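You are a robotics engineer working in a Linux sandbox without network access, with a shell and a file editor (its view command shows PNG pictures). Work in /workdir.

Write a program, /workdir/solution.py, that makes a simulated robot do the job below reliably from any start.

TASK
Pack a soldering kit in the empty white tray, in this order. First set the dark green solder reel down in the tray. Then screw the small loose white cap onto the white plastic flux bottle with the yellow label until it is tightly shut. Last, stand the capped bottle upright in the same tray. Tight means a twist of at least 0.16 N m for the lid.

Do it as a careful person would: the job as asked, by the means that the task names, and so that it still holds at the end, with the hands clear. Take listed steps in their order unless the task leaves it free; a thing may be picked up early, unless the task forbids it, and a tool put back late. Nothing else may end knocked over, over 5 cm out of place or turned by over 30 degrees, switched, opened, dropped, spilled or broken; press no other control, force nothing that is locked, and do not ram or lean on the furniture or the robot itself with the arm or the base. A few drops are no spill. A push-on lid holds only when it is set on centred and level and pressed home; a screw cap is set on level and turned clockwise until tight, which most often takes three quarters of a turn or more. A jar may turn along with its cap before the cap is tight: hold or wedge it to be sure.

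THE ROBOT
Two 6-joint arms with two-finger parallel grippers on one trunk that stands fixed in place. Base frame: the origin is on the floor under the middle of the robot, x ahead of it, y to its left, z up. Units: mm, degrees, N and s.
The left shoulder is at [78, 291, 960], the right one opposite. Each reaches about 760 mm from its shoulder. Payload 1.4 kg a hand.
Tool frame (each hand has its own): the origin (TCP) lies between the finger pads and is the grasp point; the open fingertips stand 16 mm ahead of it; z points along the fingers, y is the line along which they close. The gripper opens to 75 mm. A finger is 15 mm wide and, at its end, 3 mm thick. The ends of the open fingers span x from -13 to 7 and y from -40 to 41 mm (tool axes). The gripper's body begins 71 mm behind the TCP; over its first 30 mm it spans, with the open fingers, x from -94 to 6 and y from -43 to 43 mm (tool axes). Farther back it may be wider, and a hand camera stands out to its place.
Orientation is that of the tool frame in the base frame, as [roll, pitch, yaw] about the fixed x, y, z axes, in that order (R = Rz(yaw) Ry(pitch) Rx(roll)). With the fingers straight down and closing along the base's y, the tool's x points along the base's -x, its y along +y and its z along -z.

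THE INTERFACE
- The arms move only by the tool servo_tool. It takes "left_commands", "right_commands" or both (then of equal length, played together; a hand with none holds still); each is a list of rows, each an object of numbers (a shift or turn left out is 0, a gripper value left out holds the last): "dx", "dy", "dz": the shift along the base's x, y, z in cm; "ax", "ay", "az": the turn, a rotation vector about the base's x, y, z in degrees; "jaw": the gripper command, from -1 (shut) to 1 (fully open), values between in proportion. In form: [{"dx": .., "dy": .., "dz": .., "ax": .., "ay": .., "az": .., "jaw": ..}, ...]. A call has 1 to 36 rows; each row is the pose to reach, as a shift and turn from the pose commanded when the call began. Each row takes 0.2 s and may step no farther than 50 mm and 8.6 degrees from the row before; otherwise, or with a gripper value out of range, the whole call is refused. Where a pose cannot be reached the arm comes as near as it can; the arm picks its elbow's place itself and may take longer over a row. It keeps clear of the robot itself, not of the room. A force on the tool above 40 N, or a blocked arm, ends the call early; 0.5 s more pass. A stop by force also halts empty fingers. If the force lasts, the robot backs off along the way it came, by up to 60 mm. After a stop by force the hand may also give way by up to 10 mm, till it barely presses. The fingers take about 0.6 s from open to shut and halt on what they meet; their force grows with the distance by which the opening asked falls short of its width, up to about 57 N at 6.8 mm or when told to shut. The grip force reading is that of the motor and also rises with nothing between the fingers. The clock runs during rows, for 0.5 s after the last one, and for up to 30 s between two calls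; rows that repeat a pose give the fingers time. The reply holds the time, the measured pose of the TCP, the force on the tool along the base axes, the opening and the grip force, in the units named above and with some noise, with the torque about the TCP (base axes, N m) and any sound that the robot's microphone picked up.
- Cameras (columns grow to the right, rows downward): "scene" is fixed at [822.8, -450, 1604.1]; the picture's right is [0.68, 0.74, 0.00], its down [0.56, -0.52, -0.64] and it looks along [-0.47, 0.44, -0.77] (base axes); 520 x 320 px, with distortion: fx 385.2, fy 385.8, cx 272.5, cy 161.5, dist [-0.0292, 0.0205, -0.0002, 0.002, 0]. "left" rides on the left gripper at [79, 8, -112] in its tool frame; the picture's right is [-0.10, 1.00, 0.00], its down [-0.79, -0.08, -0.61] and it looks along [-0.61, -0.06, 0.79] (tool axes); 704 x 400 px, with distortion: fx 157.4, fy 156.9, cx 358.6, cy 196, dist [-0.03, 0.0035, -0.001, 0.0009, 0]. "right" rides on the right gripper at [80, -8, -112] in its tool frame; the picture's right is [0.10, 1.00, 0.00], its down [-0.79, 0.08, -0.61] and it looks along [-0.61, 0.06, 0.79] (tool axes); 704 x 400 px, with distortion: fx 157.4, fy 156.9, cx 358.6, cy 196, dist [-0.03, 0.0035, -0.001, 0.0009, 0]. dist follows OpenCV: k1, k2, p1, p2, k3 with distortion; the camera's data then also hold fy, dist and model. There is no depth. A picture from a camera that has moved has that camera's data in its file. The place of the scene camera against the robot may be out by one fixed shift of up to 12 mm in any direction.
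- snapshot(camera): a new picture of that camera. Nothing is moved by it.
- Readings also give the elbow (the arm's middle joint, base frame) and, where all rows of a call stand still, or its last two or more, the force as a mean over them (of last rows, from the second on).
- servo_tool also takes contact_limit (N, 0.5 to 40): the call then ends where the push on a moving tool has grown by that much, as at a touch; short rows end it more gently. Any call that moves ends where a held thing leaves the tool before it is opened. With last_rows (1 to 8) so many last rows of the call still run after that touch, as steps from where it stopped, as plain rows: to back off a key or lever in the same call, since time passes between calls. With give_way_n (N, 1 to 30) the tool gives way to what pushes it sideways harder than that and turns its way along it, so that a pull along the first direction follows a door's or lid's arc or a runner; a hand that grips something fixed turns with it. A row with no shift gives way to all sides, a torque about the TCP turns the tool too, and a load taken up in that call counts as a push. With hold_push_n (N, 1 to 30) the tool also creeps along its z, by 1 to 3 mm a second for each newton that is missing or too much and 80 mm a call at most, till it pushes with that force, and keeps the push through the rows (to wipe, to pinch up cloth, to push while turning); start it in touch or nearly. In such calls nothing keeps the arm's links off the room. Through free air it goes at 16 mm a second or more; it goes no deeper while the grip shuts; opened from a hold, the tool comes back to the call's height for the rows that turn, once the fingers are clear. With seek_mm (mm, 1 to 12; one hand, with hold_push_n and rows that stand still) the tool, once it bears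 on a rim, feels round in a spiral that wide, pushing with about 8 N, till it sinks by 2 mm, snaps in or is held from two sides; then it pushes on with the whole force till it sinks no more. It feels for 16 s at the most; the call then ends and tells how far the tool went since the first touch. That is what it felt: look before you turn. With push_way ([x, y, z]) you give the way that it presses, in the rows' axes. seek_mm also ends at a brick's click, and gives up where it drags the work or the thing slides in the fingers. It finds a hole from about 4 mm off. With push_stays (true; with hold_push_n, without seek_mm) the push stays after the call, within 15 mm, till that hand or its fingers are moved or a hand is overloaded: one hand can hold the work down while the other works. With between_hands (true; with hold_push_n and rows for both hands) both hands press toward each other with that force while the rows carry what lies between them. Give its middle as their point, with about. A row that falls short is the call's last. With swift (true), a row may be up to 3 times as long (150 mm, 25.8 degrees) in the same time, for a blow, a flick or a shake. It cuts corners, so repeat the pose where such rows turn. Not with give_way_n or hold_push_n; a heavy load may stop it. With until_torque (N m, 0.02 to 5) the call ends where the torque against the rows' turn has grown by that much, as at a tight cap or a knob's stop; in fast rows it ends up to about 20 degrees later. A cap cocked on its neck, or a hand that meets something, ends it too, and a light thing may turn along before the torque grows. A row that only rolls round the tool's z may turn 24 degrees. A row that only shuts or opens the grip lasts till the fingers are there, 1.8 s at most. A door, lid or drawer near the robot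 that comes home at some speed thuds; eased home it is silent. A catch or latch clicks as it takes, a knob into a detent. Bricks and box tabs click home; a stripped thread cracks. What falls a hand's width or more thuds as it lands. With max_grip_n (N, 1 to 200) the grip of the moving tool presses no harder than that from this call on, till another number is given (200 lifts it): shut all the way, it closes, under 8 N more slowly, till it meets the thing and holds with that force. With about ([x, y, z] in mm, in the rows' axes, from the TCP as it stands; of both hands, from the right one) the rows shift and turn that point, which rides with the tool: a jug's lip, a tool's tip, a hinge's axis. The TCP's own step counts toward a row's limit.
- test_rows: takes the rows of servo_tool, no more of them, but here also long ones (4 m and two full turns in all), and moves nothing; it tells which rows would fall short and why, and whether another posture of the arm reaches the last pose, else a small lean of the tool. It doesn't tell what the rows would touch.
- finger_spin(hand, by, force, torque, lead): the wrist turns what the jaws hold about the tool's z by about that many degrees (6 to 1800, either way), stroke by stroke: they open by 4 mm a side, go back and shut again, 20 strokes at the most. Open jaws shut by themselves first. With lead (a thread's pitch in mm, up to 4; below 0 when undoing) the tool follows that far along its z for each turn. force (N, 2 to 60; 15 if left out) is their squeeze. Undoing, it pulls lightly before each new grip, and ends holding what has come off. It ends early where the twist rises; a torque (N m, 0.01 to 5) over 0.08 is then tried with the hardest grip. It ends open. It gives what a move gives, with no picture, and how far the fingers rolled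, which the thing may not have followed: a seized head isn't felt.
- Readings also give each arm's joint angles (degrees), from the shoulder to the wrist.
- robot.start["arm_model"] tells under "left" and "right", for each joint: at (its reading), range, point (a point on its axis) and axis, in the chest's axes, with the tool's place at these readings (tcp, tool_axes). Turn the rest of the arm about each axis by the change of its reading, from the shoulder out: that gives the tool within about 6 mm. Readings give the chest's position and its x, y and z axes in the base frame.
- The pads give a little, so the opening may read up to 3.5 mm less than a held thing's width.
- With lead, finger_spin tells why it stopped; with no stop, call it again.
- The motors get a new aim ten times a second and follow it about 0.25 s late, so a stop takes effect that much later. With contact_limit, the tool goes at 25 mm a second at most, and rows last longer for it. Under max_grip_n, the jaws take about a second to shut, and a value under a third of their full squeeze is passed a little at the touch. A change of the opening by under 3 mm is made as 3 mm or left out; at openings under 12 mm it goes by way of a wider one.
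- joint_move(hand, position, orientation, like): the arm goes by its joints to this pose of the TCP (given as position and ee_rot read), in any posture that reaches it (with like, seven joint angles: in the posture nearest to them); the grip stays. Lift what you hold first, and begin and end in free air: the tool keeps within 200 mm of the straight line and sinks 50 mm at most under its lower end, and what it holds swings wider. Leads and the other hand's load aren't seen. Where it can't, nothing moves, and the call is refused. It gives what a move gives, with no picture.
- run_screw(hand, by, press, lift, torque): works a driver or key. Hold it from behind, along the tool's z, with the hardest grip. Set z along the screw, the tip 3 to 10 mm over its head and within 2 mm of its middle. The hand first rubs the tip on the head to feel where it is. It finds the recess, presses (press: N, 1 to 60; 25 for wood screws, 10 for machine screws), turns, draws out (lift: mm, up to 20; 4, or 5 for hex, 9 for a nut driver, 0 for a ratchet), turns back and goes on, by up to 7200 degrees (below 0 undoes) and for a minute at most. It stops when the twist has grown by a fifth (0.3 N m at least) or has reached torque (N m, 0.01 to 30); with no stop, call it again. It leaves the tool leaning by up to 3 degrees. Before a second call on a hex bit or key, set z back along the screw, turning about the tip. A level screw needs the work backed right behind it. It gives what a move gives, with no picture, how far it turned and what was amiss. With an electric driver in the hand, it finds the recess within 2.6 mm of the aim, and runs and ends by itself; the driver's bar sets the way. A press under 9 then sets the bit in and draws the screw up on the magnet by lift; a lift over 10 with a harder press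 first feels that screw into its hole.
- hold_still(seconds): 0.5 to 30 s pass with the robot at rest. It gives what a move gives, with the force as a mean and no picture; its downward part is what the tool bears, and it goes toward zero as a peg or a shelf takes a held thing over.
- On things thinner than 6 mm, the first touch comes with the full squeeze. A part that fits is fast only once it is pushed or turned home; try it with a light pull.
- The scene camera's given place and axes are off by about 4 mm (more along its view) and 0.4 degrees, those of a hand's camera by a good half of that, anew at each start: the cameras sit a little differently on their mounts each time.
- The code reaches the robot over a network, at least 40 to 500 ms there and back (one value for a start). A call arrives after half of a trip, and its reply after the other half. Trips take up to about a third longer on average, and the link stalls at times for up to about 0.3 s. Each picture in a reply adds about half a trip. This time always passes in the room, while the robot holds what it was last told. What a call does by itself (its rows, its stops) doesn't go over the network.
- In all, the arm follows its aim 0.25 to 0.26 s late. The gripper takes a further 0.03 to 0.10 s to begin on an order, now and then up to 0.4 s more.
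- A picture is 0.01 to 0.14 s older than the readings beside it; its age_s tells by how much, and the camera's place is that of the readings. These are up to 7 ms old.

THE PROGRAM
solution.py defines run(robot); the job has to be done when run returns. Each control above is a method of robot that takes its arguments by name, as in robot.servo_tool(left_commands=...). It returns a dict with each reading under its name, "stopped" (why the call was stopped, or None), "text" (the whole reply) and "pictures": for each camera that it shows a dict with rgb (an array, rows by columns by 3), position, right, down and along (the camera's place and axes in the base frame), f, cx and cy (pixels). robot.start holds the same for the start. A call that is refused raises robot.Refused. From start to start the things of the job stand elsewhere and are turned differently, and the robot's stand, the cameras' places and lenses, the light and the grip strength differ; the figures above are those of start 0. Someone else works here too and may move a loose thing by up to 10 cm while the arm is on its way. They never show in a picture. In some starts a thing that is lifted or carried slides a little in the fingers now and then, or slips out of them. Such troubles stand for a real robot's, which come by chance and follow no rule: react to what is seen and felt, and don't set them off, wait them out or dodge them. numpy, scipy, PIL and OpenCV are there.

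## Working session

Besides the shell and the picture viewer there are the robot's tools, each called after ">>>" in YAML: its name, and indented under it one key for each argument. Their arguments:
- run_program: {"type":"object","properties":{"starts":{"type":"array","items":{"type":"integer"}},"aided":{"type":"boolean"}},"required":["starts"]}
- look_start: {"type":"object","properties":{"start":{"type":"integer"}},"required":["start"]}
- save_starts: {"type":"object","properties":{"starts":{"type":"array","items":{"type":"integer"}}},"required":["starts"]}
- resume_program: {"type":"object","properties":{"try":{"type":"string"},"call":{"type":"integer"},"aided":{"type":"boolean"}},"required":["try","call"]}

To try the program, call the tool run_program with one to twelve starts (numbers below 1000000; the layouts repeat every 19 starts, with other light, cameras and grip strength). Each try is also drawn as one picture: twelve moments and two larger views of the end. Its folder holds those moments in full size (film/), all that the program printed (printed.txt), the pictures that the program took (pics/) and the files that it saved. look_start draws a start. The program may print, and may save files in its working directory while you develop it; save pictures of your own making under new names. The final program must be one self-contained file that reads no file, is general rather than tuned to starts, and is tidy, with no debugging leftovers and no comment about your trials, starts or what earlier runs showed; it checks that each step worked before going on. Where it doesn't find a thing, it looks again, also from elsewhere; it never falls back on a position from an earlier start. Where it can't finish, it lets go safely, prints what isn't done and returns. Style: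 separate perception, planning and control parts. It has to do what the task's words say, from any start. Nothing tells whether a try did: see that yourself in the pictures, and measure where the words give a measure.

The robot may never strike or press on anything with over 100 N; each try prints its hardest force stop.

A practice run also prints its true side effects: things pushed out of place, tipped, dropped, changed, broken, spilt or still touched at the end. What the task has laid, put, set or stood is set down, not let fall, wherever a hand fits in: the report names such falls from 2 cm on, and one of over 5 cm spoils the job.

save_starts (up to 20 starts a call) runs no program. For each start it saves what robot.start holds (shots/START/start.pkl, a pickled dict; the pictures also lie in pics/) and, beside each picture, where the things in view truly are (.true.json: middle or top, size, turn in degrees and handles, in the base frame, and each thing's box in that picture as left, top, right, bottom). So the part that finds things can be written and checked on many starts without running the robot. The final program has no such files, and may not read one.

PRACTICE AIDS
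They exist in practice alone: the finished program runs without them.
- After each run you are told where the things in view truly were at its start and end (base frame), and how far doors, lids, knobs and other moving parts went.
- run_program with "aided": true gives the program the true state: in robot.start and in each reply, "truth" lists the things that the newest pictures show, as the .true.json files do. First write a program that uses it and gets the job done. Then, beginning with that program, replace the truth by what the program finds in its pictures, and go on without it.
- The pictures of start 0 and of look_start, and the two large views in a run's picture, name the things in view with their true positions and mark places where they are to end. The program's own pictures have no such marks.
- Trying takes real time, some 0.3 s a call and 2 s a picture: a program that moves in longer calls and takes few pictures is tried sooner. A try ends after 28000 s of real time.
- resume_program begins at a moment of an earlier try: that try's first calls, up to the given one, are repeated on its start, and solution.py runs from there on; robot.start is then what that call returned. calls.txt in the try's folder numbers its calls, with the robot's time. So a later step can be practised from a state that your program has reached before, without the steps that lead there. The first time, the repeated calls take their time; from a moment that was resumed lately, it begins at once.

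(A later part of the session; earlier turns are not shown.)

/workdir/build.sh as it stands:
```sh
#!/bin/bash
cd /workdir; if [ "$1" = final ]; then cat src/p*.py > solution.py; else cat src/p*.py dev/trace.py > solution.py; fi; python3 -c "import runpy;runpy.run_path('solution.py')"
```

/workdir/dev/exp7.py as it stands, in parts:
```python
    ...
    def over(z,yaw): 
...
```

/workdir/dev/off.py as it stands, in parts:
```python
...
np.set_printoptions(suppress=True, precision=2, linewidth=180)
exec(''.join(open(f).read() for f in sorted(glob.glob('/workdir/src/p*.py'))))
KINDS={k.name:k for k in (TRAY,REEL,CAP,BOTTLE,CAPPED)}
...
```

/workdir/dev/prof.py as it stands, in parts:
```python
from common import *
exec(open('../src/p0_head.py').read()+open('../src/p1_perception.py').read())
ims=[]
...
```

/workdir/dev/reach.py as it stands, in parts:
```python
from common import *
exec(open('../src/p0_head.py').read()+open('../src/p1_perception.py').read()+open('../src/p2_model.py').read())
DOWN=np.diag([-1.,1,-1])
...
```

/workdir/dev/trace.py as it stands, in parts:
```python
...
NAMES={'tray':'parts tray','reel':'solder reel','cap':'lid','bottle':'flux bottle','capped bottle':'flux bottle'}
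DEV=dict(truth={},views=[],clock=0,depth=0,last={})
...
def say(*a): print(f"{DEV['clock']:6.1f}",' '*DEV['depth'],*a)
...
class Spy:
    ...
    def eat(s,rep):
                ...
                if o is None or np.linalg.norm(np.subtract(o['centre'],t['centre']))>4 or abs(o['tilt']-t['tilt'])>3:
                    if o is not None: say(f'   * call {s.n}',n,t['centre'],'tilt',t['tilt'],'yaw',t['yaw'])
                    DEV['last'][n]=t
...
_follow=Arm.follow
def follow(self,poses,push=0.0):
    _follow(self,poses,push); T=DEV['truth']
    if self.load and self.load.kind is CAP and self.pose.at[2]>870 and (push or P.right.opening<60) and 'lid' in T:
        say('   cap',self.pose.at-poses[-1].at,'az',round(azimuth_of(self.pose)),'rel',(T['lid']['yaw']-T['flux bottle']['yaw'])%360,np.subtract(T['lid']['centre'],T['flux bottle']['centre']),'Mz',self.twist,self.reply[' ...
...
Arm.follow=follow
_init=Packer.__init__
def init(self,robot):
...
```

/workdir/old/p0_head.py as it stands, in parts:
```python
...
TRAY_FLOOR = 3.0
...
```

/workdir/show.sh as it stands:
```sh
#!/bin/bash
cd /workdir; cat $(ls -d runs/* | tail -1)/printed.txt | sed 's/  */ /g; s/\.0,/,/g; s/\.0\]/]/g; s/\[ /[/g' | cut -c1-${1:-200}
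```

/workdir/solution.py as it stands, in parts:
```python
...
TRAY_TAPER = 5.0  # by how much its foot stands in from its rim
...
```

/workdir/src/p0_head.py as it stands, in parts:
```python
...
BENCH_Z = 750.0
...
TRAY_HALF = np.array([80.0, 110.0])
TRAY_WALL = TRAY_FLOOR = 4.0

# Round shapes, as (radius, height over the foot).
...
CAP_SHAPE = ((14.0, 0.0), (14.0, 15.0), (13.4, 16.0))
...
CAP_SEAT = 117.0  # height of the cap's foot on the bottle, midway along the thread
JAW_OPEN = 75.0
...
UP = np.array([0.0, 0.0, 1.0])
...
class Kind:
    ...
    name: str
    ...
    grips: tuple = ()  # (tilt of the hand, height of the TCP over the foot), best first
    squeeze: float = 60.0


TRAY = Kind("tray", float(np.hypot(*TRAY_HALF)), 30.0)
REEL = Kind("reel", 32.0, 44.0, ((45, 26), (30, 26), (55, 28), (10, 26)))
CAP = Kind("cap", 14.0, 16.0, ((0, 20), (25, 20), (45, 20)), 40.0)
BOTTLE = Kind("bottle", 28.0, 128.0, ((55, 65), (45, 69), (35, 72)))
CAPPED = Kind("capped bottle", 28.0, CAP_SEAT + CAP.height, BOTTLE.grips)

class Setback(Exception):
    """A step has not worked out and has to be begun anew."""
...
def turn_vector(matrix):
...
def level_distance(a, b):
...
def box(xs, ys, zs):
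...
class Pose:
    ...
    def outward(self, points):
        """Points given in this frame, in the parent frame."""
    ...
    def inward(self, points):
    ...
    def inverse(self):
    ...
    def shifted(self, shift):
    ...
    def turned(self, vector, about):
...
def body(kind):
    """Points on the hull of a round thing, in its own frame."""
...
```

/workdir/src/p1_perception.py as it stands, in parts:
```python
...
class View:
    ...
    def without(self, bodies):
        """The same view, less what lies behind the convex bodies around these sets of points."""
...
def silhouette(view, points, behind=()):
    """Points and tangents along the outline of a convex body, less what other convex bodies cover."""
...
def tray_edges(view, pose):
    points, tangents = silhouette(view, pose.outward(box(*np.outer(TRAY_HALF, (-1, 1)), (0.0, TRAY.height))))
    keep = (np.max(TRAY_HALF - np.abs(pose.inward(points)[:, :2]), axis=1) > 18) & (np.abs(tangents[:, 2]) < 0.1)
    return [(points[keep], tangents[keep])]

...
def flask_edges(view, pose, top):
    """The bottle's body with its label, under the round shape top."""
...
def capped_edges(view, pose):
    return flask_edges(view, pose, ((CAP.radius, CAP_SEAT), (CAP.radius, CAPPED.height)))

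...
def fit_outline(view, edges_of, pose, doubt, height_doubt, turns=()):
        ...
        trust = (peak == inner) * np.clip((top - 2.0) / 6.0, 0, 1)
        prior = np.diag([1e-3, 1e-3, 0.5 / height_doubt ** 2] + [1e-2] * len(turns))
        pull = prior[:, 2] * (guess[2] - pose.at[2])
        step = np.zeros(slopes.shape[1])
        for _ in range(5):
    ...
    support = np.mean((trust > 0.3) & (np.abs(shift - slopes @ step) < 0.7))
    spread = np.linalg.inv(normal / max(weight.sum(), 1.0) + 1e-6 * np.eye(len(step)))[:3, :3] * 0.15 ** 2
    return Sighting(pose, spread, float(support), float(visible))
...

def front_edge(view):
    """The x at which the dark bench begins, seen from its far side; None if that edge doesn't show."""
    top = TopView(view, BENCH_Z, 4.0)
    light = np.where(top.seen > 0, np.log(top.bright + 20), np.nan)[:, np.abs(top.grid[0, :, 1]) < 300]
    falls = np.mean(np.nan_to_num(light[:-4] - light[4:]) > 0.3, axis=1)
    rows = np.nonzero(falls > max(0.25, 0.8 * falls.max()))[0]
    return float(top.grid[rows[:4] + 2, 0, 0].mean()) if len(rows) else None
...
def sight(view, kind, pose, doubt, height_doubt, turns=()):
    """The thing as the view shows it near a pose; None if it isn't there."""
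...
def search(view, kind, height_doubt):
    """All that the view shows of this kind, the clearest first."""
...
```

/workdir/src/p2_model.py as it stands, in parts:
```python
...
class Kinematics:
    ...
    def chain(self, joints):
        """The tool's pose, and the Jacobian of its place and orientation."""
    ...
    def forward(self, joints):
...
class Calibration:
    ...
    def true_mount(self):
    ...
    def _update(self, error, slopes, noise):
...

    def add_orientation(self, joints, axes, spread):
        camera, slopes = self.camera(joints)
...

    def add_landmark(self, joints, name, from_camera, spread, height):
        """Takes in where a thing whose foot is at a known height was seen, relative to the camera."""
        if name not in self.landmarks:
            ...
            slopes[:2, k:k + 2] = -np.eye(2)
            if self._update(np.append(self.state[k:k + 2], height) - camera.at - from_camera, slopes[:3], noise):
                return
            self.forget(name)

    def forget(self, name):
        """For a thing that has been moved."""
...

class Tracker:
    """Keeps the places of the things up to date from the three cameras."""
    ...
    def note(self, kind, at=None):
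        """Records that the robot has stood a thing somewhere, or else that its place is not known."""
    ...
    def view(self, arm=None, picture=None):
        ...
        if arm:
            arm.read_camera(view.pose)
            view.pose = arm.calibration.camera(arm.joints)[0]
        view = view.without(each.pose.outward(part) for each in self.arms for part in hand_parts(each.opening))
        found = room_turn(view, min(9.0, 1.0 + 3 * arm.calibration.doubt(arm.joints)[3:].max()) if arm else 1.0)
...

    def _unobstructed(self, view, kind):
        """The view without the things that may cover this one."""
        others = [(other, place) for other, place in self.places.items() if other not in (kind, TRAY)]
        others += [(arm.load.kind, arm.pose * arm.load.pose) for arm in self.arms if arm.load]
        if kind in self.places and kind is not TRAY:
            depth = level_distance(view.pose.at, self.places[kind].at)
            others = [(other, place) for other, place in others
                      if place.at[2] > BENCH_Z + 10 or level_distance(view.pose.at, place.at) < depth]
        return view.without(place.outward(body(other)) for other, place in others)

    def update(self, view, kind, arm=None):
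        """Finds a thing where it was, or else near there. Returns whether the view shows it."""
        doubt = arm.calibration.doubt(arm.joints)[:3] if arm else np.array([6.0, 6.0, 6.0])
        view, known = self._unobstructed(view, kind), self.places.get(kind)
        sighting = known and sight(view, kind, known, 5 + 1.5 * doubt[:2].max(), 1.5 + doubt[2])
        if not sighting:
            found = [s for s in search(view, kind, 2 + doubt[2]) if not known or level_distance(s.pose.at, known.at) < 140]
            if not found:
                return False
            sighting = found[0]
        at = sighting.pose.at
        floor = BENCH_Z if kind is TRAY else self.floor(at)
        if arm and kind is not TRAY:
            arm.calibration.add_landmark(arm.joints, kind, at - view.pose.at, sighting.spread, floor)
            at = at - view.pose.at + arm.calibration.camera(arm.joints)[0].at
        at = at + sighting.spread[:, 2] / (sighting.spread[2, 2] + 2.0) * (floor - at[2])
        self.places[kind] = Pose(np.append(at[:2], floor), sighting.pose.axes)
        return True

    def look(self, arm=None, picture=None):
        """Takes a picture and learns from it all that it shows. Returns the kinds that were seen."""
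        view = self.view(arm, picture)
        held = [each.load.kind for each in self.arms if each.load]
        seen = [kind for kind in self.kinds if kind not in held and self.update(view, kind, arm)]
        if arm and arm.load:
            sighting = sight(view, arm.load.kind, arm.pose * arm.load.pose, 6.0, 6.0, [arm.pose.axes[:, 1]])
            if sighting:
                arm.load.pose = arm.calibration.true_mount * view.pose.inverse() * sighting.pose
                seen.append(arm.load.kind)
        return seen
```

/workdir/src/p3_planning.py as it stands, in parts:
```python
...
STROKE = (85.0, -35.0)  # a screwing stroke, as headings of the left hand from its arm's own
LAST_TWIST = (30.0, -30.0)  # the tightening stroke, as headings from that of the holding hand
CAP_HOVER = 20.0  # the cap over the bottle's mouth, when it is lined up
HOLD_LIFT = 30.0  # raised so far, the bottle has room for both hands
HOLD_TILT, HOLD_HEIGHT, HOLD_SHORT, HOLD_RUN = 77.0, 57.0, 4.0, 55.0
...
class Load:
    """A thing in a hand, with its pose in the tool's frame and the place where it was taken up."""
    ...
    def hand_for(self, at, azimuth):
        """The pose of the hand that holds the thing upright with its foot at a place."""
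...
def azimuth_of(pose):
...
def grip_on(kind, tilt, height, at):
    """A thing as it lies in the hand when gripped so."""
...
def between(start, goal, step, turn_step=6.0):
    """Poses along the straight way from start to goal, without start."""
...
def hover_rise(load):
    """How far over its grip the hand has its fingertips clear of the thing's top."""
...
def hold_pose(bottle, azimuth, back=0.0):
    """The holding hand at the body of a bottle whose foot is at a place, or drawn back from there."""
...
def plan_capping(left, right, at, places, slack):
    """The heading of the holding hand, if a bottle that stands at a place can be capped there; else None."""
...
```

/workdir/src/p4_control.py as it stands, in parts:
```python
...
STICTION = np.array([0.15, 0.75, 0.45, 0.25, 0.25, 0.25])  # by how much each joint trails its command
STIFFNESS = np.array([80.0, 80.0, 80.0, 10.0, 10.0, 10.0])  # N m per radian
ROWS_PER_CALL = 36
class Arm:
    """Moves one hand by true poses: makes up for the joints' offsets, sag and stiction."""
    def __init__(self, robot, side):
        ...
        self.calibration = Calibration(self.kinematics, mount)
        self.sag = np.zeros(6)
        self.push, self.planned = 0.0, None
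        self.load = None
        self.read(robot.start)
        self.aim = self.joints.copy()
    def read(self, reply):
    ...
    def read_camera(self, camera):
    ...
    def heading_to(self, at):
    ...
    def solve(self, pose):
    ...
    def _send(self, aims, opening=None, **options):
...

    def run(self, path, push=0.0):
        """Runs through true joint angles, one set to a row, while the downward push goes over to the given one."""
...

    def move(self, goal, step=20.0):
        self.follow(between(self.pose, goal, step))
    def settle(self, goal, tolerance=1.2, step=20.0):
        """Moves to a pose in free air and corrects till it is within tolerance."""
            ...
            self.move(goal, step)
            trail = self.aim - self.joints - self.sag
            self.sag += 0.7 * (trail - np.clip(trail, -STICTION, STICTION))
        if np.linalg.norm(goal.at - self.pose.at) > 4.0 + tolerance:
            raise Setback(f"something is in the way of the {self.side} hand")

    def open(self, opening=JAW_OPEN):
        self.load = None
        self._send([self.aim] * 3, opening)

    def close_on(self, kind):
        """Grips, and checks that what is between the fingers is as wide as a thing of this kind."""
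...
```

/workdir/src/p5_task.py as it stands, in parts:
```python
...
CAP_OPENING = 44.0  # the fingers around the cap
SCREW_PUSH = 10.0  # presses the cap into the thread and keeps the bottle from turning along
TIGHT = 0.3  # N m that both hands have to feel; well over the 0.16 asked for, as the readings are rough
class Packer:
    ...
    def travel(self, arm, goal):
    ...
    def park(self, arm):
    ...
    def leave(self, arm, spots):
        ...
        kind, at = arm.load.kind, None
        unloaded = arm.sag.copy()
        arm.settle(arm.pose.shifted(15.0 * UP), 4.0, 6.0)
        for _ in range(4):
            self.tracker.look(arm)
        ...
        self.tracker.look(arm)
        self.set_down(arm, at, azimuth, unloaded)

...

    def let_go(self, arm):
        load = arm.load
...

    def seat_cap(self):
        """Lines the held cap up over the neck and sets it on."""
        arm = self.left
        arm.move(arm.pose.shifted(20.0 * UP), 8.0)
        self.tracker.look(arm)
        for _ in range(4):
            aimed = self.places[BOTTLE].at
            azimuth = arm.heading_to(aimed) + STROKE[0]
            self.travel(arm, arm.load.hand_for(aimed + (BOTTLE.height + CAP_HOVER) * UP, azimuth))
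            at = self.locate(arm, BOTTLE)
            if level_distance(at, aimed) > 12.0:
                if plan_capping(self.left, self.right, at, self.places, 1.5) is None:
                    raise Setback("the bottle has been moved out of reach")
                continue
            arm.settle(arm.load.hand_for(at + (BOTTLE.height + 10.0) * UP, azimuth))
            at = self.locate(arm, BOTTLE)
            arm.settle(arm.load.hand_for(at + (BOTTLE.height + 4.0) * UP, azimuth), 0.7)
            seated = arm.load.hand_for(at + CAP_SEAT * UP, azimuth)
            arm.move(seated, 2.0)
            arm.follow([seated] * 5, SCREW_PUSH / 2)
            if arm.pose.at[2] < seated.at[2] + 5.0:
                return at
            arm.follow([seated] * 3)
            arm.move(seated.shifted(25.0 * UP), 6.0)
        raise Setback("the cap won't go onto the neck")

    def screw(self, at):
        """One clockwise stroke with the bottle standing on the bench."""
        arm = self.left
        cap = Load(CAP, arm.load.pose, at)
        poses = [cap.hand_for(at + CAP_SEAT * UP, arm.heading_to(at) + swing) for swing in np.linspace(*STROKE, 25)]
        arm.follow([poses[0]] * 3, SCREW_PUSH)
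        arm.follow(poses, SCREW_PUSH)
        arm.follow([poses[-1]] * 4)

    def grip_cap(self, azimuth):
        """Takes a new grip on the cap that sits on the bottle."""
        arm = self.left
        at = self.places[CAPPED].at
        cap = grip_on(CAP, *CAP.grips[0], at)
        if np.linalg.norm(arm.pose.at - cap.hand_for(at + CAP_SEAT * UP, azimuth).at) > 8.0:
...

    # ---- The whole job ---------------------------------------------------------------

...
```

```bash
cd /workdir && python3 - <<'EOF'
def sub(p,a,b,n=1):
    s=open(p).read(); assert a in s,(p,a); open(p,'w').write(s.replace(a,b,n))
def cut(p,a,b,new):
    s=open(p).read(); i=s.index(a); j=s.index(b,i) if b else len(s); open(p,'w').write(s[:i]+new+s[j:])
H,P,M,L,C,T=['src/'+n for n in ('p0_head.py','p1_perception.py','p2_model.py','p3_planning.py','p4_control.py','p5_task.py')]
sub(H,'TRAY_WALL = TRAY_FLOOR = 4.0','TRAY_WALL = TRAY_FLOOR = 4.0\nTRAY_TAPER = 3.0  # by how much its foot stands in from its rim')
sub(P,'''    points, tangents = silhouette(view, pose.outward(box(*np.outer(TRAY_HALF, (-1, 1)), (0.0, TRAY.height))))
''','''    rim, foot = (box(*np.outer(TRAY_HALF - inset, (-1, 1)), (z,)) for inset, z in ((0.0, TRAY.height), (TRAY_TAPER, 0.0)))
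    points, tangents = silhouette(view, pose.outward(np.vstack([rim, foot])))
''')
sub(H,'''    squeeze: float = 60.0
''','''    weight: float = 0.0
    squeeze: float = 60.0
''')
sub(H,'(55, 28), (10, 26)))','(55, 28), (10, 26)), 2.5)')
sub(H,'(45, 20)), 40.0)','(45, 20)), 0.0, 40.0)')
sub(H,'(45, 69), (35, 72)))','(45, 69), (35, 72)), 1.5)')
sub(H,'CAP.height, BOTTLE.grips)','CAP.height, BOTTLE.grips, BOTTLE.weight)')
# fit prior
sub(P,'''        prior = np.diag([1e-3, 1e-3, 0.5 / height_doubt ** 2] + [1e-2] * len(turns))
        pull = prior[:, 2] * (guess[2] - pose.at[2])
''','''        prior = np.diag([0.2 / doubt ** 2] * 2 + [0.5 / height_doubt ** 2] + [1e-2] * len(turns))
        pull = prior[:, :3] @ (guess - pose.at)
''')
sub(P,"[:3, :3] * 0.15 ** 2","[:3, :3] * (0.15 / max(support, 0.1) ** 2) ** 2")
sub(P,'''flask_edges(view, pose, ((CAP.radius, CAP_SEAT), (CAP.radius, CAPPED.height)))''','''flask_edges(view, pose, np.add(CAP_SHAPE, (0.0, CAP_SEAT)))''')
sub(P,"\n\n\n\n\ndef front_edge","\n\n\ndef front_edge")
# calibration
cut(M,'    def add_orientation','    def add_landmark','''    def drift(self):
        """The offsets change a little with posture and load."""
        self.spread[:6, :6] += 0.08 ** 2 * np.eye(6)

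    def add_orientation(self, joints, axes, spread):
        camera, slopes = self.camera(joints)
        return self._update(turn_vector(axes @ camera.axes.T), slopes[3:], 4 * spread + 0.2 ** 2 * np.eye(3))

    def add_grip(self, aside):
        """Takes in how far aside in the tool's frame a thing was seen that lies midway between the fingers."""
        self._update(np.array([-aside]), np.eye(len(self.state))[7:8], np.array([[0.3 ** 2]]))

''')
sub(M,'''was seen, relative to the camera."""''','''was seen, relative to the camera. Returns its place."""''')
sub(M,'''slopes[:3], noise):
                return
            self.forget(name)
''','''slopes[:3], noise):
                return np.append(self.state[k:k + 2], height)
            self.forget(name)
        return None
''')
sub(M,'''            arm.read_camera(view.pose)
''','''            arm.read_camera(view.pose)
            arm.calibration.drift()
''')
cut(M,'    def _unobstructed',None,'''    def _unobstructed(self, view, kind):
        """The view without the things that may cover this one."""
        others = [(other, place) for other, place in self.places.items() if other not in (kind, TRAY)]
        others += [(arm.load.kind, arm.pose * arm.load.pose) for arm in self.arms if arm.load]
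        walls = []
        if kind in self.places and kind is not TRAY:
            at = self.places[kind].at
            others = [(other, place) for other, place in others if place.at[2] > BENCH_Z + 10
                      or level_distance(view.pose.at, place.at) < level_distance(view.pose.at, at)]
            walls = walls_between(self.places[TRAY], view.pose.at, at) if TRAY in self.places else []
        return view.without([place.outward(body(other)) for other, place in others] + walls)

    def update(self, view, kind, arm=None):
        """Finds a thing where it was, or else near there. Returns whether the view shows it."""
        doubt = arm.calibration.doubt(arm.joints)[:3] if arm else np.array([6.0, 6.0, 6.0])
        view, known = self._unobstructed(view, kind), self.places.get(kind)
        sighting = known and sight(view, kind, known, 5 + 1.5 * doubt[:2].max(), 1.5 + doubt[2])
        if not sighting:
            found = [s for s in search(view, kind, 2 + doubt[2]) if not known or level_distance(s.pose.at, known.at) < 140]
            if not found:
                return False
            sighting = found[0]
            known = sighting.pose
        at = sighting.pose.at
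        floor = BENCH_Z if kind is TRAY else self.floor(at)
        expected, spread = np.append(known.at[:2], floor), np.diag([200.0, 200.0, 2.0 + doubt[2] ** 2])
        if arm and kind is not TRAY:
            expected = arm.calibration.add_landmark(arm.joints, kind, at - view.pose.at, sighting.spread, floor)
            if expected is None:
                return False
            top = view.pose.inward(at + kind.height * UP)
            at, spread = arm.calibration.camera(arm.joints)[0].outward(top) - kind.height * UP, np.diag([4.0, 4.0, 2.0])
        at = expected + spread @ np.linalg.solve(spread + sighting.spread, at - expected)
        self.places[kind] = Pose(np.append(at[:2], floor), sighting.pose.axes)
        return True

    @staticmethod
    def update_load(view, arm):
        """Finds how a thing lies in the hand that holds it. Returns whether the view shows it."""
        load, tool = arm.load, view.pose * arm.calibration.true_mount.inverse()
        expected = tool * load.pose
        sighting = sight(view, load.kind, expected, 3.0, 0.5)
        if not sighting or np.linalg.norm(sighting.pose.at - expected.at) > 3.0:
            slid = sight(view, load.kind, expected, 8.0, 3.0, [tool.axes[:, 1]])
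            if slid and slid.support > (sighting.support if sighting else 0.6):
                sighting = slid
        if sighting is None:
            return False
        load.pose = tool.inverse() * sighting.pose
        if load.kind is CAP:
            before = arm.calibration.true_mount
            arm.calibration.add_grip(load.pose.at[1])
            load.pose = arm.calibration.true_mount * before.inverse() * load.pose
        return True

    def look(self, arm=None, picture=None):
        """Takes a picture and learns from it all that it shows. Returns the kinds that were seen."""
        view = self.view(arm, picture)
        held = [each.load.kind for each in self.arms if each.load]
        seen = [arm.load.kind] if arm and arm.load and self.update_load(view, arm) else []
        if seen:
            view.pose = Pose(arm.calibration.camera(arm.joints)[0].at, view.pose.axes)
        return seen + [kind for kind in self.kinds if kind not in held and self.update(view, kind, arm)]


''')
sub(M,'class Tracker:','''def walls_between(tray, a, b):
    """The corners of those walls of the tray that have one of two points on either side."""
    corners, ends = box(*np.outer(TRAY_HALF, (-1, 1)), (0.0, TRAY.height)), tray.inward([a, b])
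    return [tray.outward(corners[side * corners[:, axis] > 0]) for axis, side in product((0, 1), (-1, 1))
            if np.prod(side * ends[:, axis] - TRAY_HALF[axis]) < 0]


class Tracker:''')
# control
cut(C,'    def run(self','    def move(','''    def flex(self, true_joints, push):
        """How far the joints give when the load presses down with this force; below 0, the hand bears that weight."""
        tool, jacobian = self.kinematics.chain(true_joints)
        lever = tool.axes @ self.load.pose.outward(self.load.kind.height / 2 * UP) if self.load else np.zeros(3)
        levers = np.degrees(jacobian[2]) + np.cross(jacobian[3:].T, lever)[:, 2]
        return np.degrees(-push * levers / 1000 / STIFFNESS)

    @property
    def trail(self):
        """By how much the joints are behind their command, beyond what is accounted for."""
        return self.aim - self.sag - self.flex(self.true_joints, self.push) - self.joints

    def run(self, path, push=None):
        """Runs through true joint angles, one set to a row, while the downward push goes over to the given one."""
        push = self.push if push is None else push
        joints, lead = self.planned if self.push > 0 else (self.joints, np.clip(self.trail, -STICTION, STICTION))
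        aims, last = [], self.aim
        for true_joints, force in zip(path, np.linspace(self.push, push, len(path) + 1)[1:]):
            following = true_joints - self.calibration.offsets
            lead = np.clip(lead + 12 * STICTION * (following - joints), -STICTION, STICTION)
            joints = following
            aim = np.clip(joints + self.sag + lead + self.flex(true_joints, force), *self.kinematics.limits)
            rows = len(between(self.kinematics.forward(last), self.kinematics.forward(aim), 42.0, 7.5))
            aims += list(np.linspace(last, aim, rows + 1)[1:])
            last = aim
        self.push, self.planned = push, (joints, lead)
        for first in range(0, len(aims), ROWS_PER_CALL):
            self._send(aims[first:first + ROWS_PER_CALL])
        if self.load and self.opening < self.load_width - 6.0:
            raise Setback(f"the {self.load.kind.name} has slipped out of the {self.side} hand")

    def follow(self, poses, push=None):
        path = [self.true_joints]
        for pose in poses:
            path.append(self.kinematics.inverse(pose, path[-1]))
            if path[-1] is None:
                raise Setback(f"the {self.side} hand can't reach its goal")
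        self.run(path[1:], push)

''')
sub(C,'''            trail = self.aim - self.joints - self.sag
            self.sag += 0.7 * (trail - np.clip(trail, -STICTION, STICTION))
''','''            self.sag = self.sag + 0.7 * (self.trail - np.clip(self.trail, -STICTION, STICTION))
''')
sub(C,'''    def open(self, opening=JAW_OPEN):
        self.load = None
''','''    def lift(self, rise):
        """Takes the load's weight, and raises it."""
        goal, self.unloaded = self.pose.shifted(rise * UP), self.sag
        self.follow(between(self.pose, self.pose.shifted(2.0 * UP), 0.7), -self.load.kind.weight)
        self.settle(goal, 3.0, 5.0)

    def lower(self, goal):
        """Brings the load down to where it stands on something, and hands its weight over."""
        self.move(goal, 3.0)
        self.sag = self.unloaded
        self.follow([goal] * 4, 2.0)
        self.follow([self.pose] * 2, 0.0)

    def open(self, opening=JAW_OPEN):
        self.load, self.push = None, 0.0
''')
sub(C,"        self.sag = np.zeros(6)\n","        self.sag = self.unloaded = np.zeros(6)\n")
sub(C,"        self.load = None\n        self.read","        self.load, self.load_width = None, 0.0\n        self.read")
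# task
sub(T,'''        unloaded = arm.sag.copy()
        arm.settle(arm.pose.shifted(15.0 * UP), 4.0, 6.0)
        for _ in range(4):''','''        arm.lift(15.0)
        for _ in range(4):''')
cut(T,'        self.set_down(arm, at, azimuth, unloaded)','    def let_go','''        arm.lower(arm.load.hand_for(at, azimuth))
        self.let_go(arm)

''')
cut(T,'    def seat_cap','    # ---- The whole job','''    def seat_cap(self):
        """Lines the held cap up over the neck and sets it on."""
        arm = self.left
        self.tracker.look(arm)
        arm.lift(20.0)
        for _ in range(4):
            aimed = self.places[BOTTLE].at
            azimuth = arm.heading_to(aimed) + STROKE[0]
            self.travel(arm, arm.load.hand_for(aimed + (BOTTLE.height + CAP_HOVER) * UP, azimuth))
            at = self.locate(arm, BOTTLE)
            if level_distance(at, aimed) < 12.0:
                break
            if plan_capping(self.left, self.right, at, self.places, 1.5) is None:
                raise Setback("the bottle has been moved out of reach")
        else:
            raise Setback("the bottle keeps moving")
        for along in (0.0, 0.0, 1.5, -1.5, 3.0, -3.0):  # the camera judges depth least well
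            shift = along * arm.pose.axes[:, 0]
            arm.settle(arm.load.hand_for(at + shift + (BOTTLE.height + 8.0) * UP, azimuth))
            at = self.locate(arm, BOTTLE)
            arm.settle(arm.load.hand_for(at + shift + (BOTTLE.height + 4.0) * UP, azimuth), 0.6)
            seated = arm.load.hand_for(at + shift + CAP_SEAT * UP, azimuth)
            arm.move(seated, 2.0)
            arm.follow([seated] * 4, SCREW_PUSH / 2)
            if arm.pose.at[2] < seated.at[2] + 4.0:
                arm.load = Load(CAPPED, arm.load.pose * Pose(-CAP_SEAT * UP), at)
                return
            arm.follow([seated.shifted((BOTTLE.height - CAP_SEAT + 8.0) * UP)] * 4, 0.0)
        raise Setback("the cap won't go onto the neck")

    def screw(self):
        """One clockwise stroke with the bottle standing on the bench."""
        arm = self.left
        at = arm.load.origin
        poses = [arm.load.hand_for(at, arm.heading_to(at) + swing) for swing in np.linspace(*STROKE, 25)]
        arm.follow([poses[0]] * 3, SCREW_PUSH)
        arm.follow(poses)
        arm.follow([poses[-1]] * 4, 0.0)

    def grip_cap(self, azimuth):
        """Takes a new grip on the cap that sits on the bottle."""
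        arm = self.left
        at = self.places[CAPPED].at
        load = grip_on(CAPPED, *BY_CAP, at)
        if np.linalg.norm(arm.pose.at - load.hand_for(at, azimuth).at) > 8.0:
            arm.open(CAP_OPENING)
            self.travel(arm, load.hand_for(at + hover_rise(load) * UP, azimuth))
            at = self.locate(arm, CAPPED)
        arm.settle(load.hand_for(at, azimuth), 2.0, 12.0)
        at = self.locate(arm, CAPPED)
        arm.settle(load.hand_for(at, azimuth))
        arm.close_on(CAP)
        arm.load = Load(CAPPED, arm.pose.inverse() * Pose(at), at)
        arm.load.pose.at[1] = 0.0
        self.tracker.note(CAPPED)

    def release_cap(self):
        arm = self.left
        self.tracker.note(CAPPED, arm.pose.outward(arm.load.pose.at + CAP_SEAT * arm.load.pose.axes[:, 2]))
        arm.open(CAP_OPENING)

    def tighten(self):
        """Lifts the bottle by its cap, holds its body with the other hand and twists. Returns whether it is tight."""
        left, right = self.arms
        azimuth = plan_capping(left, right, self.places[CAPPED].at, self.places, 0.5)
        if azimuth is None:
            raise Setback("there is no room for the holding hand")
        self.grip_cap(azimuth + LAST_TWIST[0])
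        at = left.load.origin
        raised = at + HOLD_LIFT * UP
        right.open()
        self.travel(right, hold_pose(raised, azimuth, HOLD_RUN))
        left.lift(HOLD_LIFT)
        for back in (HOLD_RUN / 2, 0.0):
            sighting = sight(self.tracker.view(right), CAPPED, Pose(raised), 15.0, 4.0)
            if sighting is None:
                raise Setback("the bottle hasn't come up with its cap")
            raised = sighting.pose.at
            right.settle(hold_pose(raised, azimuth, back), 1.5, 10.0)
        right.close_on(CAPPED)

        left.read(right.reply)
        axis, tight = left.pose, False
        right_rest, left_rest = right.twist, left.twist
        centre = axis.outward(left.load.pose.at + CAP_SEAT * left.load.pose.axes[:, 2])
        for done in np.arange(0.0, LAST_TWIST[0] - LAST_TWIST[1], 6.0):
            left.follow([axis.turned(-(done + step) * UP, centre) for step in (2.0, 4.0, 6.0, 6.0)])
            right.read(left.reply)
            tight = min(left.twist - left_rest - 0.1, right_rest - right.twist) > TIGHT
            if tight:
                break
        left.move(left.pose)
        right.open()
        right.move(hold_pose(raised, azimuth, HOLD_RUN))
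        left.lower(left.load.hand_for(at, azimuth_of(left.pose)))
        self.release_cap()
        return tight

    def cap_bottle(self):
        if BOTTLE in self.tracker.kinds:
            self.find(BOTTLE, CAP, TRAY)
            self.make_capping_room(BOTTLE)
            self.take_cap()
            self.seat_cap()
            self.tracker.kinds = [TRAY, CAPPED, REEL]
            self.tracker.note(BOTTLE)
            self.screw()
            self.release_cap()
        else:
            self.find(CAPPED, TRAY)
            self.make_capping_room(CAPPED)
        for _ in range(3):
            self.grip_cap(self.left.heading_to(self.places[CAPPED].at) + STROKE[0])
            self.screw()
            self.release_cap()
            if self.tighten():
                self.left.move(self.left.pose.shifted(28.0 * UP), 10.0)
                self.park(self.left)
                return
        raise Setback("the cap doesn't get tight")

''')
sub(L,"CAP_HOVER =","BY_CAP = (0, CAP_SEAT + CAP.grips[0][1])  # the grip on the capped bottle by its cap\nCAP_HOVER =")
sub('dev/trace.py',"def follow(self,poses,push=0.0):\n    _follow(self,poses,push); T=DEV['truth']","def follow(self,poses,push=None):\n    _follow(self,poses,push); T=DEV['truth']; push=self.push>0")
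s=open('dev/trace.py').read().replace("self.load.kind is CAP and self.pose.at[2]>870","self.load.kind in (CAP,CAPPED) and self.side=='left' and self.pose.at[2]>870"); open('dev/trace.py','w').write(s)
sub('dev/trace.py',"_init=Packer.__init__","""_send=Arm._send
def send(self,*a,**k):
    try: _send(self,*a,**k)
    finally:
        t=self.load and DEV['truth'].get(NAMES[self.load.kind.name])
        if t:
            p=self.pose.inward(t['centre']); o=DEV.get('inhand')
            if o is None or o[0] is not self.load or np.linalg.norm(p-o[1])>2.5 or abs(t['tilt']-o[2])>3:
                say(f"   # call {DEV['n']} in hand",p,'tilt',t['tilt'],'believed',self.load.pose.outward(self.load.kind.height/2*UP),'z',t['foot_top_z'][0],'w',self.opening); DEV['inhand']=(self.load,p,t['tilt'])
        if not self.load and self is P.left: pass
Arm._send=send
_init=Packer.__init__""")
sub('dev/trace.py',"                    if o is not None: say(","                    if o is not None and not any(a.load and (NAMES[a.load.kind.name]==n or a.load.kind is CAPPED and n=='lid') for a in P.arms): say(")
EOF
./build.sh
```

```text
(no output)
```

>>> run_program:
  starts: [0]
  aided: true

```text
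start 0: the program ran to its end; ended at 241 s after 174 calls; force stops 0; side effects: none; picture: runs/016_start0/film.png
truly, at the start (base frame, mm): solder reel middle [483.0, -223.0, 772.0], turned 173.0 degrees; parts tray middle [512.0, -75.0, 765.0], turned 81.0 degrees; flux bottle middle [423.0, 121.0, 814.0], turned -31.0 degrees; lid middle [432.0, 270.0, 758.0], turned -90.0 degrees; calibration plate middle [657.0, 95.0, 757.0], turned -86.0 degrees
truly, at the end (base frame, mm): solder reel middle [551.0, -64.0, 776.0], turned -172.0 degrees; parts tray middle [512.0, -75.0, 765.0], turned 81.0 degrees; flux bottle middle [476.0, -86.0, 818.0], turned -14.0 degrees; lid middle [476.0, -86.0, 877.0], turned 82.0 degrees
truly, parts that move: inspect button slides from 0 (shut) to 3 (open) mm: -0 at the start, -0 to -0 on the way, -0 at the end; read code button slides from 0 (shut) to 3 (open) mm: -0 at the start, -0 to -0 on the way, -0 at the end; tester hood turns from 0 (shut) to 92 (open) degrees: -0 at the start, -0 to -0 on the way, -0 at the end; test button slides from 0 (shut) to 3 (open) mm: -0 at the start, -0 to -0 on the way, -0 at the end; tool drawer slides from 0 (shut) to 380 (open) mm: 0 at the start, 0 to 0 on the way, 0 at the end; spares drawer slides from 0 (shut) to 380 (open) mm: 0 at the start, 0 to 0 on the way, 0 at the end; calibrate button slides from 0 (shut) to 3 (open) mm: -0 at the start, -0 to -0 on the way, -0 at the end; stock cupboard door turns from 0 (shut) to 110 (open) degrees: 0 at the start, 0 to 0 on the way, 0 at the end
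  0.7 0.1] az 74 rel 126.0 [ 0.  1. 60.] Mz 0.07 0.01
 166.7       cap [0.1 0.3 0.3] az 68 rel 120.0 [ 0.  0. 60.] Mz 0.13 -0.02
 168.1       cap [ 0.4 -1.3  0.2] az 62 rel 114.0 [ 0.  0. 60.] Mz 0.17 -0.08
 169.4       cap [ 1.4 -1.4  0.5] az 57 rel 109.0 [ 1.  0. 60.] Mz 0.27 -0.16
 170.8       # call 127 in hand [-1.2 -1.5 71.3] tilt 0 believed [-0.9 -0.3 68.7] z 782.0 w 26.6
 170.8       cap [ 1.2 -1.9  0.4] az 51 rel 104.0 [ 0.  0. 60.] Mz 0.31 -0.17
 172.2       cap [ 1.1 -1.8  0.3] az 46 rel 98.0 [ 0.  0. 60.] Mz 0.32 -0.26
 173.5       cap [ 3.  -3.8  0.4] az 42 rel 96.0 [ 0.  0. 60.] Mz 0.61 -0.45
 174.3       cap [ 0.  -0.3  0.1] az 42 rel 95.0 [ 0.  1. 60.] Mz 0.1 -0.17
 181.0       cap [-1.5  0.4 -0.5] az 42 rel 96.0 [ 0.  0. 60.] Mz -0.01 -0.02
 181.9    release_cap [135]
 184.5   travel left [ 270.  380. 1000.] [137]
 188.5  pack capped bottle [138]
 188.5   transfer capped bottle  [138]
 188.5    take capped bottle  [138]
 188.5     travel right [ 270. -380. 1000.] [138]
 198.7     travel left [418.6 120.7 913. ] [141]
 203.9     look 29 left tray[0.2 2.1 0. ] capped bottle[-1.   2.6  0. ] reel[1.4 0.4 0. ] 
 208.0     look 30 left tray[1.7 1.  0. ] capped bottle[0.3 2.4 0. ] reel[1.5 1.2 0. ] 
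 211.2     look 31 left tray[ 6.9 -5.9  0. ] capped bottle[0.4 2.6 0. ] 
 211.2     close_on capped bottle [152]
 212.8       width 53.6 sag [-0.1 -0.2 -0.3  0.2 -0.3  0. ]
 212.8    leave left  [153]
 214.0        # call 154 in hand [-0.7 -1.5  0.7] tilt 1 believed [-2.8 -0.  -0.8] z 756.0 w 53.6
 215.9     look 32 left capped bottle[0.4 1.1 0.2] tray[ 3.6 -3.6  0. ] reel[1.1 0.  0. ] | load [51.4  0.1 37.8] tilt 54.9 sag [-0.1  0.  -0.2  1.2 -0.3  0. ]
 221.7     look 33 left capped bottle[0.9 0.2 1.2] tray[16.4 -1.6  0. ] reel[2.1 0.3 0. ] | load [51.5  0.  38.2] tilt 54.9 sag [ 0.   0.1 -0.2  1.4 -0.2  0. ]
 224.5     look 34 left capped bottle[0.6 1.1 1.6] | load [51.6 -0.  38. ] tilt 54.9 sag [ 0.1  0.2  0.   1.  -0.1  0. ]
 226.8     look 35 left capped bottle[0.6 1.4 0.8] | load [51.6  0.  37.9] tilt 54.9 sag [ 0.1  0.3  0.   1.  -0.1  0. ]
 231.2        # call 170 in hand [ 1.  -3.1 -0.3] tilt 1 believed [-2.8  0.  -0.3] z 754.0 w 53.6
 231.2     let_go left [170]
 235.0    look 36 left tray[12.9  0.2  0. ] capped bottle[1.4 2.  0. ] reel[2.1 0.7 0. ] 
 235.0  travel left [ 270.  380. 1000.] [173]
The kit is packed.
 241.1  edge 380.0 offsets [-0.   0.1 -0.   0.5  0.4  0.5 -2.3  1.6 -0.2] [-0.3 -0.2  0.1 -1.2  0.   0.2 -0.7  0.  -2.4] cpu 16
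```

```bash
cd /workdir && ./show.sh 200 | sed -n '16,105p'
```

```text
 20.4 look 9 right tray[18.9 -0.9 0. ] bottle[9.7 -1.3 0. ] cap[10.7 -1.1 0. ] 
 20.4 pack reel [12]
 20.4 transfer reel [12]
 20.4 take reel [12]
 21.9 travel right [495.9 -220.9 824. ] [13]
 26.1 look 10 right tray[18. 4.7 0. ] bottle[11.3 1. 0. ] reel[15.3 3.3 0. ] 
 28.8 look 11 right tray[16.7 4.4 0. ] bottle[12.8 2.2 0. ] reel[15. 2.5 0. ] 
 33.7 look 12 right tray[15.7 -1.7 0. ] bottle[12.8 2.6 0. ] reel[13.3 2.3 0. ] 
 37.3 close_on reel [29]
 38.8 width 60.8 sag [-0. -0. -0.3 0.5 0. 0. ]
 38.8 leave right [30]
 40.0 # call 31 in hand [14.1 6.1 -5.9] tilt 0 believed [3.8 -0. 2.9] z 750.0 w 60.8
 41.1 look 13 right reel[13.4 2.6 0.2] tray[17. 7.8 0. ] bottle[11.7 2.7 0. ] | load [20.1 2. 18.6] tilt 45.1 sag [-0. -0.2 -0.3 0.4 0.2 0. ]
 45.9 look 14 right reel[10.6 4. -0.8] tray[6.5 16.1 0. ] bottle[7.8 2.2 0. ] | load [20. 1.9 18.9] tilt 45.1 sag [-0. -0.2 -0.3 0.3 0.2 0. ]
 47.3 # call 37 in hand [9.9 6.4 -3.4] tilt 1 believed [4.4 1.9 3.4] z 776.0 w 60.8
 48.1 look 15 right reel[10.1 2.7 -0. ] tray[3.3 20.7 0. ] bottle[9.3 1.9 0. ] | load [19.9 1.7 19.1] tilt 45.1 sag [0. 0.1 -0.3 0.1 0.2 0. ]
 50.1 look 16 right reel[10.5 3.1 -0.4] tray[1.4 19.2 0. ] bottle[9.4 1.6 0. ] | load [19.9 1.7 19.2] tilt 45.1 sag [0.1 0.1 0. -0.2 0.1 0. ]
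 54.5 let_go right [45]
 58.1 look 17 right bottle[9. 1. 0.] reel[10.7 1.8 0. ] 
 58.1 cap_bottle [48]
 58.1 make_capping_room bottle [48]
 58.1 take_cap [48]
 58.1 take cap [48]
 58.1 travel right [270. -380. 1000.] [48]
 65.1 travel left [442.7 268.9 796. ] [50]
 68.8 look 18 left tray[-2.7 1.5 0. ] bottle[-1.5 -1. 0. ] reel[-0.8 13.9 0. ] cap[-0.5 -1.1 0. ] 
 71.0 look 19 left tray[-1.3 -3.6 0. ] bottle[-1.5 0.8 0. ] cap[-0.9 -0.1 0. ] 
 72.2 look 20 left tray[-1.9 -3.1 0. ] bottle[-2.1 1.3 0. ] cap[-1.5 -0.3 0. ] 
 72.2 close_on cap [57]
 74.3 width 26.6 sag [-0. -0.3 0.3 -0.2 0. -0.2]
 74.3 seat_cap [58]
 74.3 look 21 left cap[-2. 1.9 -0.2] tray[-2. -4.2 0. ] bottle[-2.3 2.3 0. ] | load [-0.6 -0.1 19.1] tilt 0.0 sag [-0. -0.3 0.3 -0.2 0. -0.2]
 75.7 # call 60 in hand [-1.5 -1.3 11.5] tilt 0 believed [-0.6 -0.1 11.1] z 752.0 w 26.6
 77.1 travel left [420.4 122.8 917.1] [61]
 81.7 look 22 left cap[-2.3 -1. -0. ] tray[-4. 1.2 0. ] bottle[-1.7 -0.6 0. ] reel[-0.2 -1.3 0. ] | load [-0.7 0. 19.3] tilt 0.0 sag [-0. -0.3 0. 0.1 0. -0.2]
 85.9 look 23 left tray[0.8 -1.9 0. ] bottle[-1.8 0.6 0. ] reel[0.3 0.2 0. ] | load [-0.7 0. 19.3] tilt 0.0 sag [0.1 0. -0.2 0. 0. 0.1]
 93.5 # call 76 in hand [1.2 -1.9 9.3] tilt 1 believed [-0.7 -0. 11.3] z 878.0 w 26.6
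 93.5 cap [1.1 0.9 9. ] az 59 rel 6.0 [-2. 0. 72.] Mz 0.09 -0.03
 95.8 # call 78 in hand [-2.1 -1.1 10.7] tilt 0 believed [-0.7 -0. 11.3] z 889.0 w 26.6
 96.6 look 24 left cap[-0.3 2.4 -0.4] tray[-3.4 5.3 0. ] bottle[-1.2 1.5 0. ] reel[1.1 1.5 0. ] | load [-2.4 -0.1 19.4] tilt 0.0 sag [0.1 0. -0.1 -0.1 -0. -0. ]
 104.4 cap [-0.6 -0.1 -0.3] az 59 rel 6.0 [0. 0. 62.] Mz 0.02 -0.03
 104.4 screw [87]
 105.6 # call 88 in hand [-0.6 -2.5 71.7] tilt 0 believed [-2.4 -0.1 69.9] z 750.0 w 26.6
 105.6 cap [-1.1 0.9 -0.7] az 59 rel 6.0 [0. 0. 62.] Mz 0.06 -0.04
 111.2 # call 89 in hand [-3.1 0.8 71.5] tilt 0 believed [-2.4 -0.1 69.9] z 750.0 w 26.6
 111.2 cap [-1. -0.9 -0.8] az -61 rel 248.0 [0. 0. 61.] Mz 0.1 -0.03
 112.5 release_cap [90]
 114.3 grip_cap 58.69859228021847 [91]
 118.9 look 25 left tray[-2.9 5.3 0. ] capped bottle[-1.9 1.7 0. ] reel[1.2 1.4 0. ] 
 119.9 close_on cap [94]
 121.7 width 26.6 sag [-0. -0.3 -0.1 -0.1 -0. 0. ]
 121.7 screw [95]
 122.8 # call 96 in hand [1.4 -1.7 72.6] tilt 0 believed [-0.6 0. 71.1] z 750.0 w 26.6
 122.8 cap [0.1 0.7 -1. ] az 59 rel 248.0 [0. 0. 61.] Mz -0.06 -0.04
 128.4 # call 97 in hand [-1.9 0.9 72.2] tilt 0 believed [-0.6 0. 71.1] z 750.0 w 26.6
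 128.4 cap [-0.2 -0.4 -1.4] az -61 rel 131.0 [0. 0. 60.] Mz 0.04 -0.04
 129.8 release_cap [98]
 131.2 tighten [99]
 131.2 grip_cap 79.59423091018294 [99]
 136.6 look 26 left capped bottle[-1.3 0.2 0. ] reel[-0.1 0. 0. ] 
 141.1 close_on cap [106]
 143.0 width 26.6 sag [0. -0.2 -0.1 -0. -0. 0.1]
 144.2 travel right [382.4 76.3 837. ] [108]
 153.2 # call 110 in hand [-1.2 -0.7 71.9] tilt 0 believed [-0.9 -0.3 68.7] z 753.0 w 26.6
 162.6 close_on capped bottle [121]
 163.9 width 54.3 sag [0. -0. -0. 0.1 0.2 -0. ]
 165.3 # call 123 in hand [1.4 -0.9 71. ] tilt 0 believed [-0.9 -0.3 68.7] z 782.0 w 26.6
 165.3 cap [0. 0.7 0.1] az 74 rel 126.0 [0. 1. 60.] Mz 0.07 0.01
 166.7 cap [0.1 0.3 0.3] az 68 rel 120.0 [0. 0. 60.] Mz 0.13 -0.02
 168.1 cap [0.4 -1.3 0.2] az 62 rel 114.0 [0. 0. 60.] Mz 0.17 -0.08
 169.4 cap [1.4 -1.4 0.5] az 57 rel 109.0 [1. 0. 60.] Mz 0.27 -0.16
 170.8 # call 127 in hand [-1.2 -1.5 71.3] tilt 0 believed [-0.9 -0.3 68.7] z 782.0 w 26.6
 170.8 cap [1.2 -1.9 0.4] az 51 rel 104.0 [0. 0. 60.] Mz 0.31 -0.17
 172.2 cap [1.1 -1.8 0.3] az 46 rel 98.0 [0. 0. 60.] Mz 0.32 -0.26
 173.5 cap [3. -3.8 0.4] az 42 rel 96.0 [0. 0. 60.] Mz 0.61 -0.45
 174.3 cap [0. -0.3 0.1] az 42 rel 95.0 [0. 1. 60.] Mz 0.1 -0.17
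 181.0 cap [-1.5 0.4 -0.5] az 42 rel 96.0 [0. 0. 60.] Mz -0.01 -0.02
 181.9 release_cap [135]
 184.5 travel left [270. 380. 1000.] [137]
 188.5 pack capped bottle [138]
 188.5 transfer capped bottle [138]
 188.5 take capped bottle [138]
 188.5 travel right [270. -380. 1000.] [138]
 198.7 travel left [418.6 120.7 913. ] [141]
 203.9 look 29 left tray[0.2 2.1 0. ] capped bottle[-1. 2.6 0. ] reel[1.4 0.4 0. ] 
 208.0 look 30 left tray[1.7 1. 0. ] capped bottle[0.3 2.4 0. ] reel[1.5 1.2 0. ] 
 211.2 look 31 left tray[6.9 -5.9 0. ] capped bottle[0.4 2.6 0. ] 
 211.2 close_on capped bottle [152]
 212.8 width 53.6 sag [-0.1 -0.2 -0.3 0.2 -0.3 0. ]
 212.8 leave left [153]
```

```bash
cd /workdir && cat > dev/ed.py <<'EOF'
def sub(p,a,b,n=1):
    s=open(p).read(); assert a in s,(p,a); open(p,'w').write(s.replace(a,b,n))
def cut(p,a,b,new):
    s=open(p).read(); i=s.index(a); j=s.index(b,i) if b else len(s); open(p,'w').write(s[:i]+new+s[j:])
H,P,M,L,C,T=['/workdir/src/'+n for n in ('p0_head.py','p1_perception.py','p2_model.py','p3_planning.py','p4_control.py','p5_task.py')]
EOF
python3 - <<'EOF'
exec(open('/workdir/dev/ed.py').read())
sub(H,'(35, 72)), 1.5)','(35, 72)), 0.4)')
sub(M,'''        if arm and kind is not TRAY:
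            expected = arm.calibration.add_landmark(arm.joints, kind, at - view.pose.at, sighting.spread, floor)
''','''        noise = 8 * sighting.spread + 4 * np.eye(3) if kind is TRAY else sighting.spread
        if arm:
            expected = arm.calibration.add_landmark(arm.joints, kind, at - view.pose.at, noise, floor)
''')
sub(M,'np.linalg.solve(spread + sighting.spread, at - expected)','np.linalg.solve(spread + noise, at - expected)')
EOF
cat > dev/sum.py <<'EOF'
import sys,glob,re
for r in sorted(glob.glob(f'/workdir/runs/{sys.argv[1]}*'),key=lambda s:(s.split('_start')[0],int(s.split('start')[-1]))):
    L=open(r+'/printed.txt').read().split('\n'); print('==',r.split('/')[-1],'looks',sum(' look ' in l for l in L),'seat tries',sum(bool(re.search(r' cap \[.* (7\d|6[3-9])\.\] Mz',l)) for l in L)+1)
    for l in L:
        if re.search(r'While|Not done|Traceback|Error|  \* call|  ! call|packed|tight:',l): print('  ',re.sub(r'\.0(?=[,\]])','',re.sub(' +',' ',l))[:int(sys.argv[2]) if len(sys.argv)>2 else 170])
EOF
cat > show.sh <<'EOF'
#!/bin/bash
# show.sh run-prefix start [cols]
cd /workdir; cat runs/$1_start$2/printed.txt | sed 's/  */ /g; s/\.0,/,/g; s/\.0\]/]/g; s/\[ /[/g; s/ 0\. \]/]/g; s/capped bottle/capped/g; s/ sag \[.*//' | cut -c1-${3:-170}
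EOF
./build.sh
```

```text
(no output)
```

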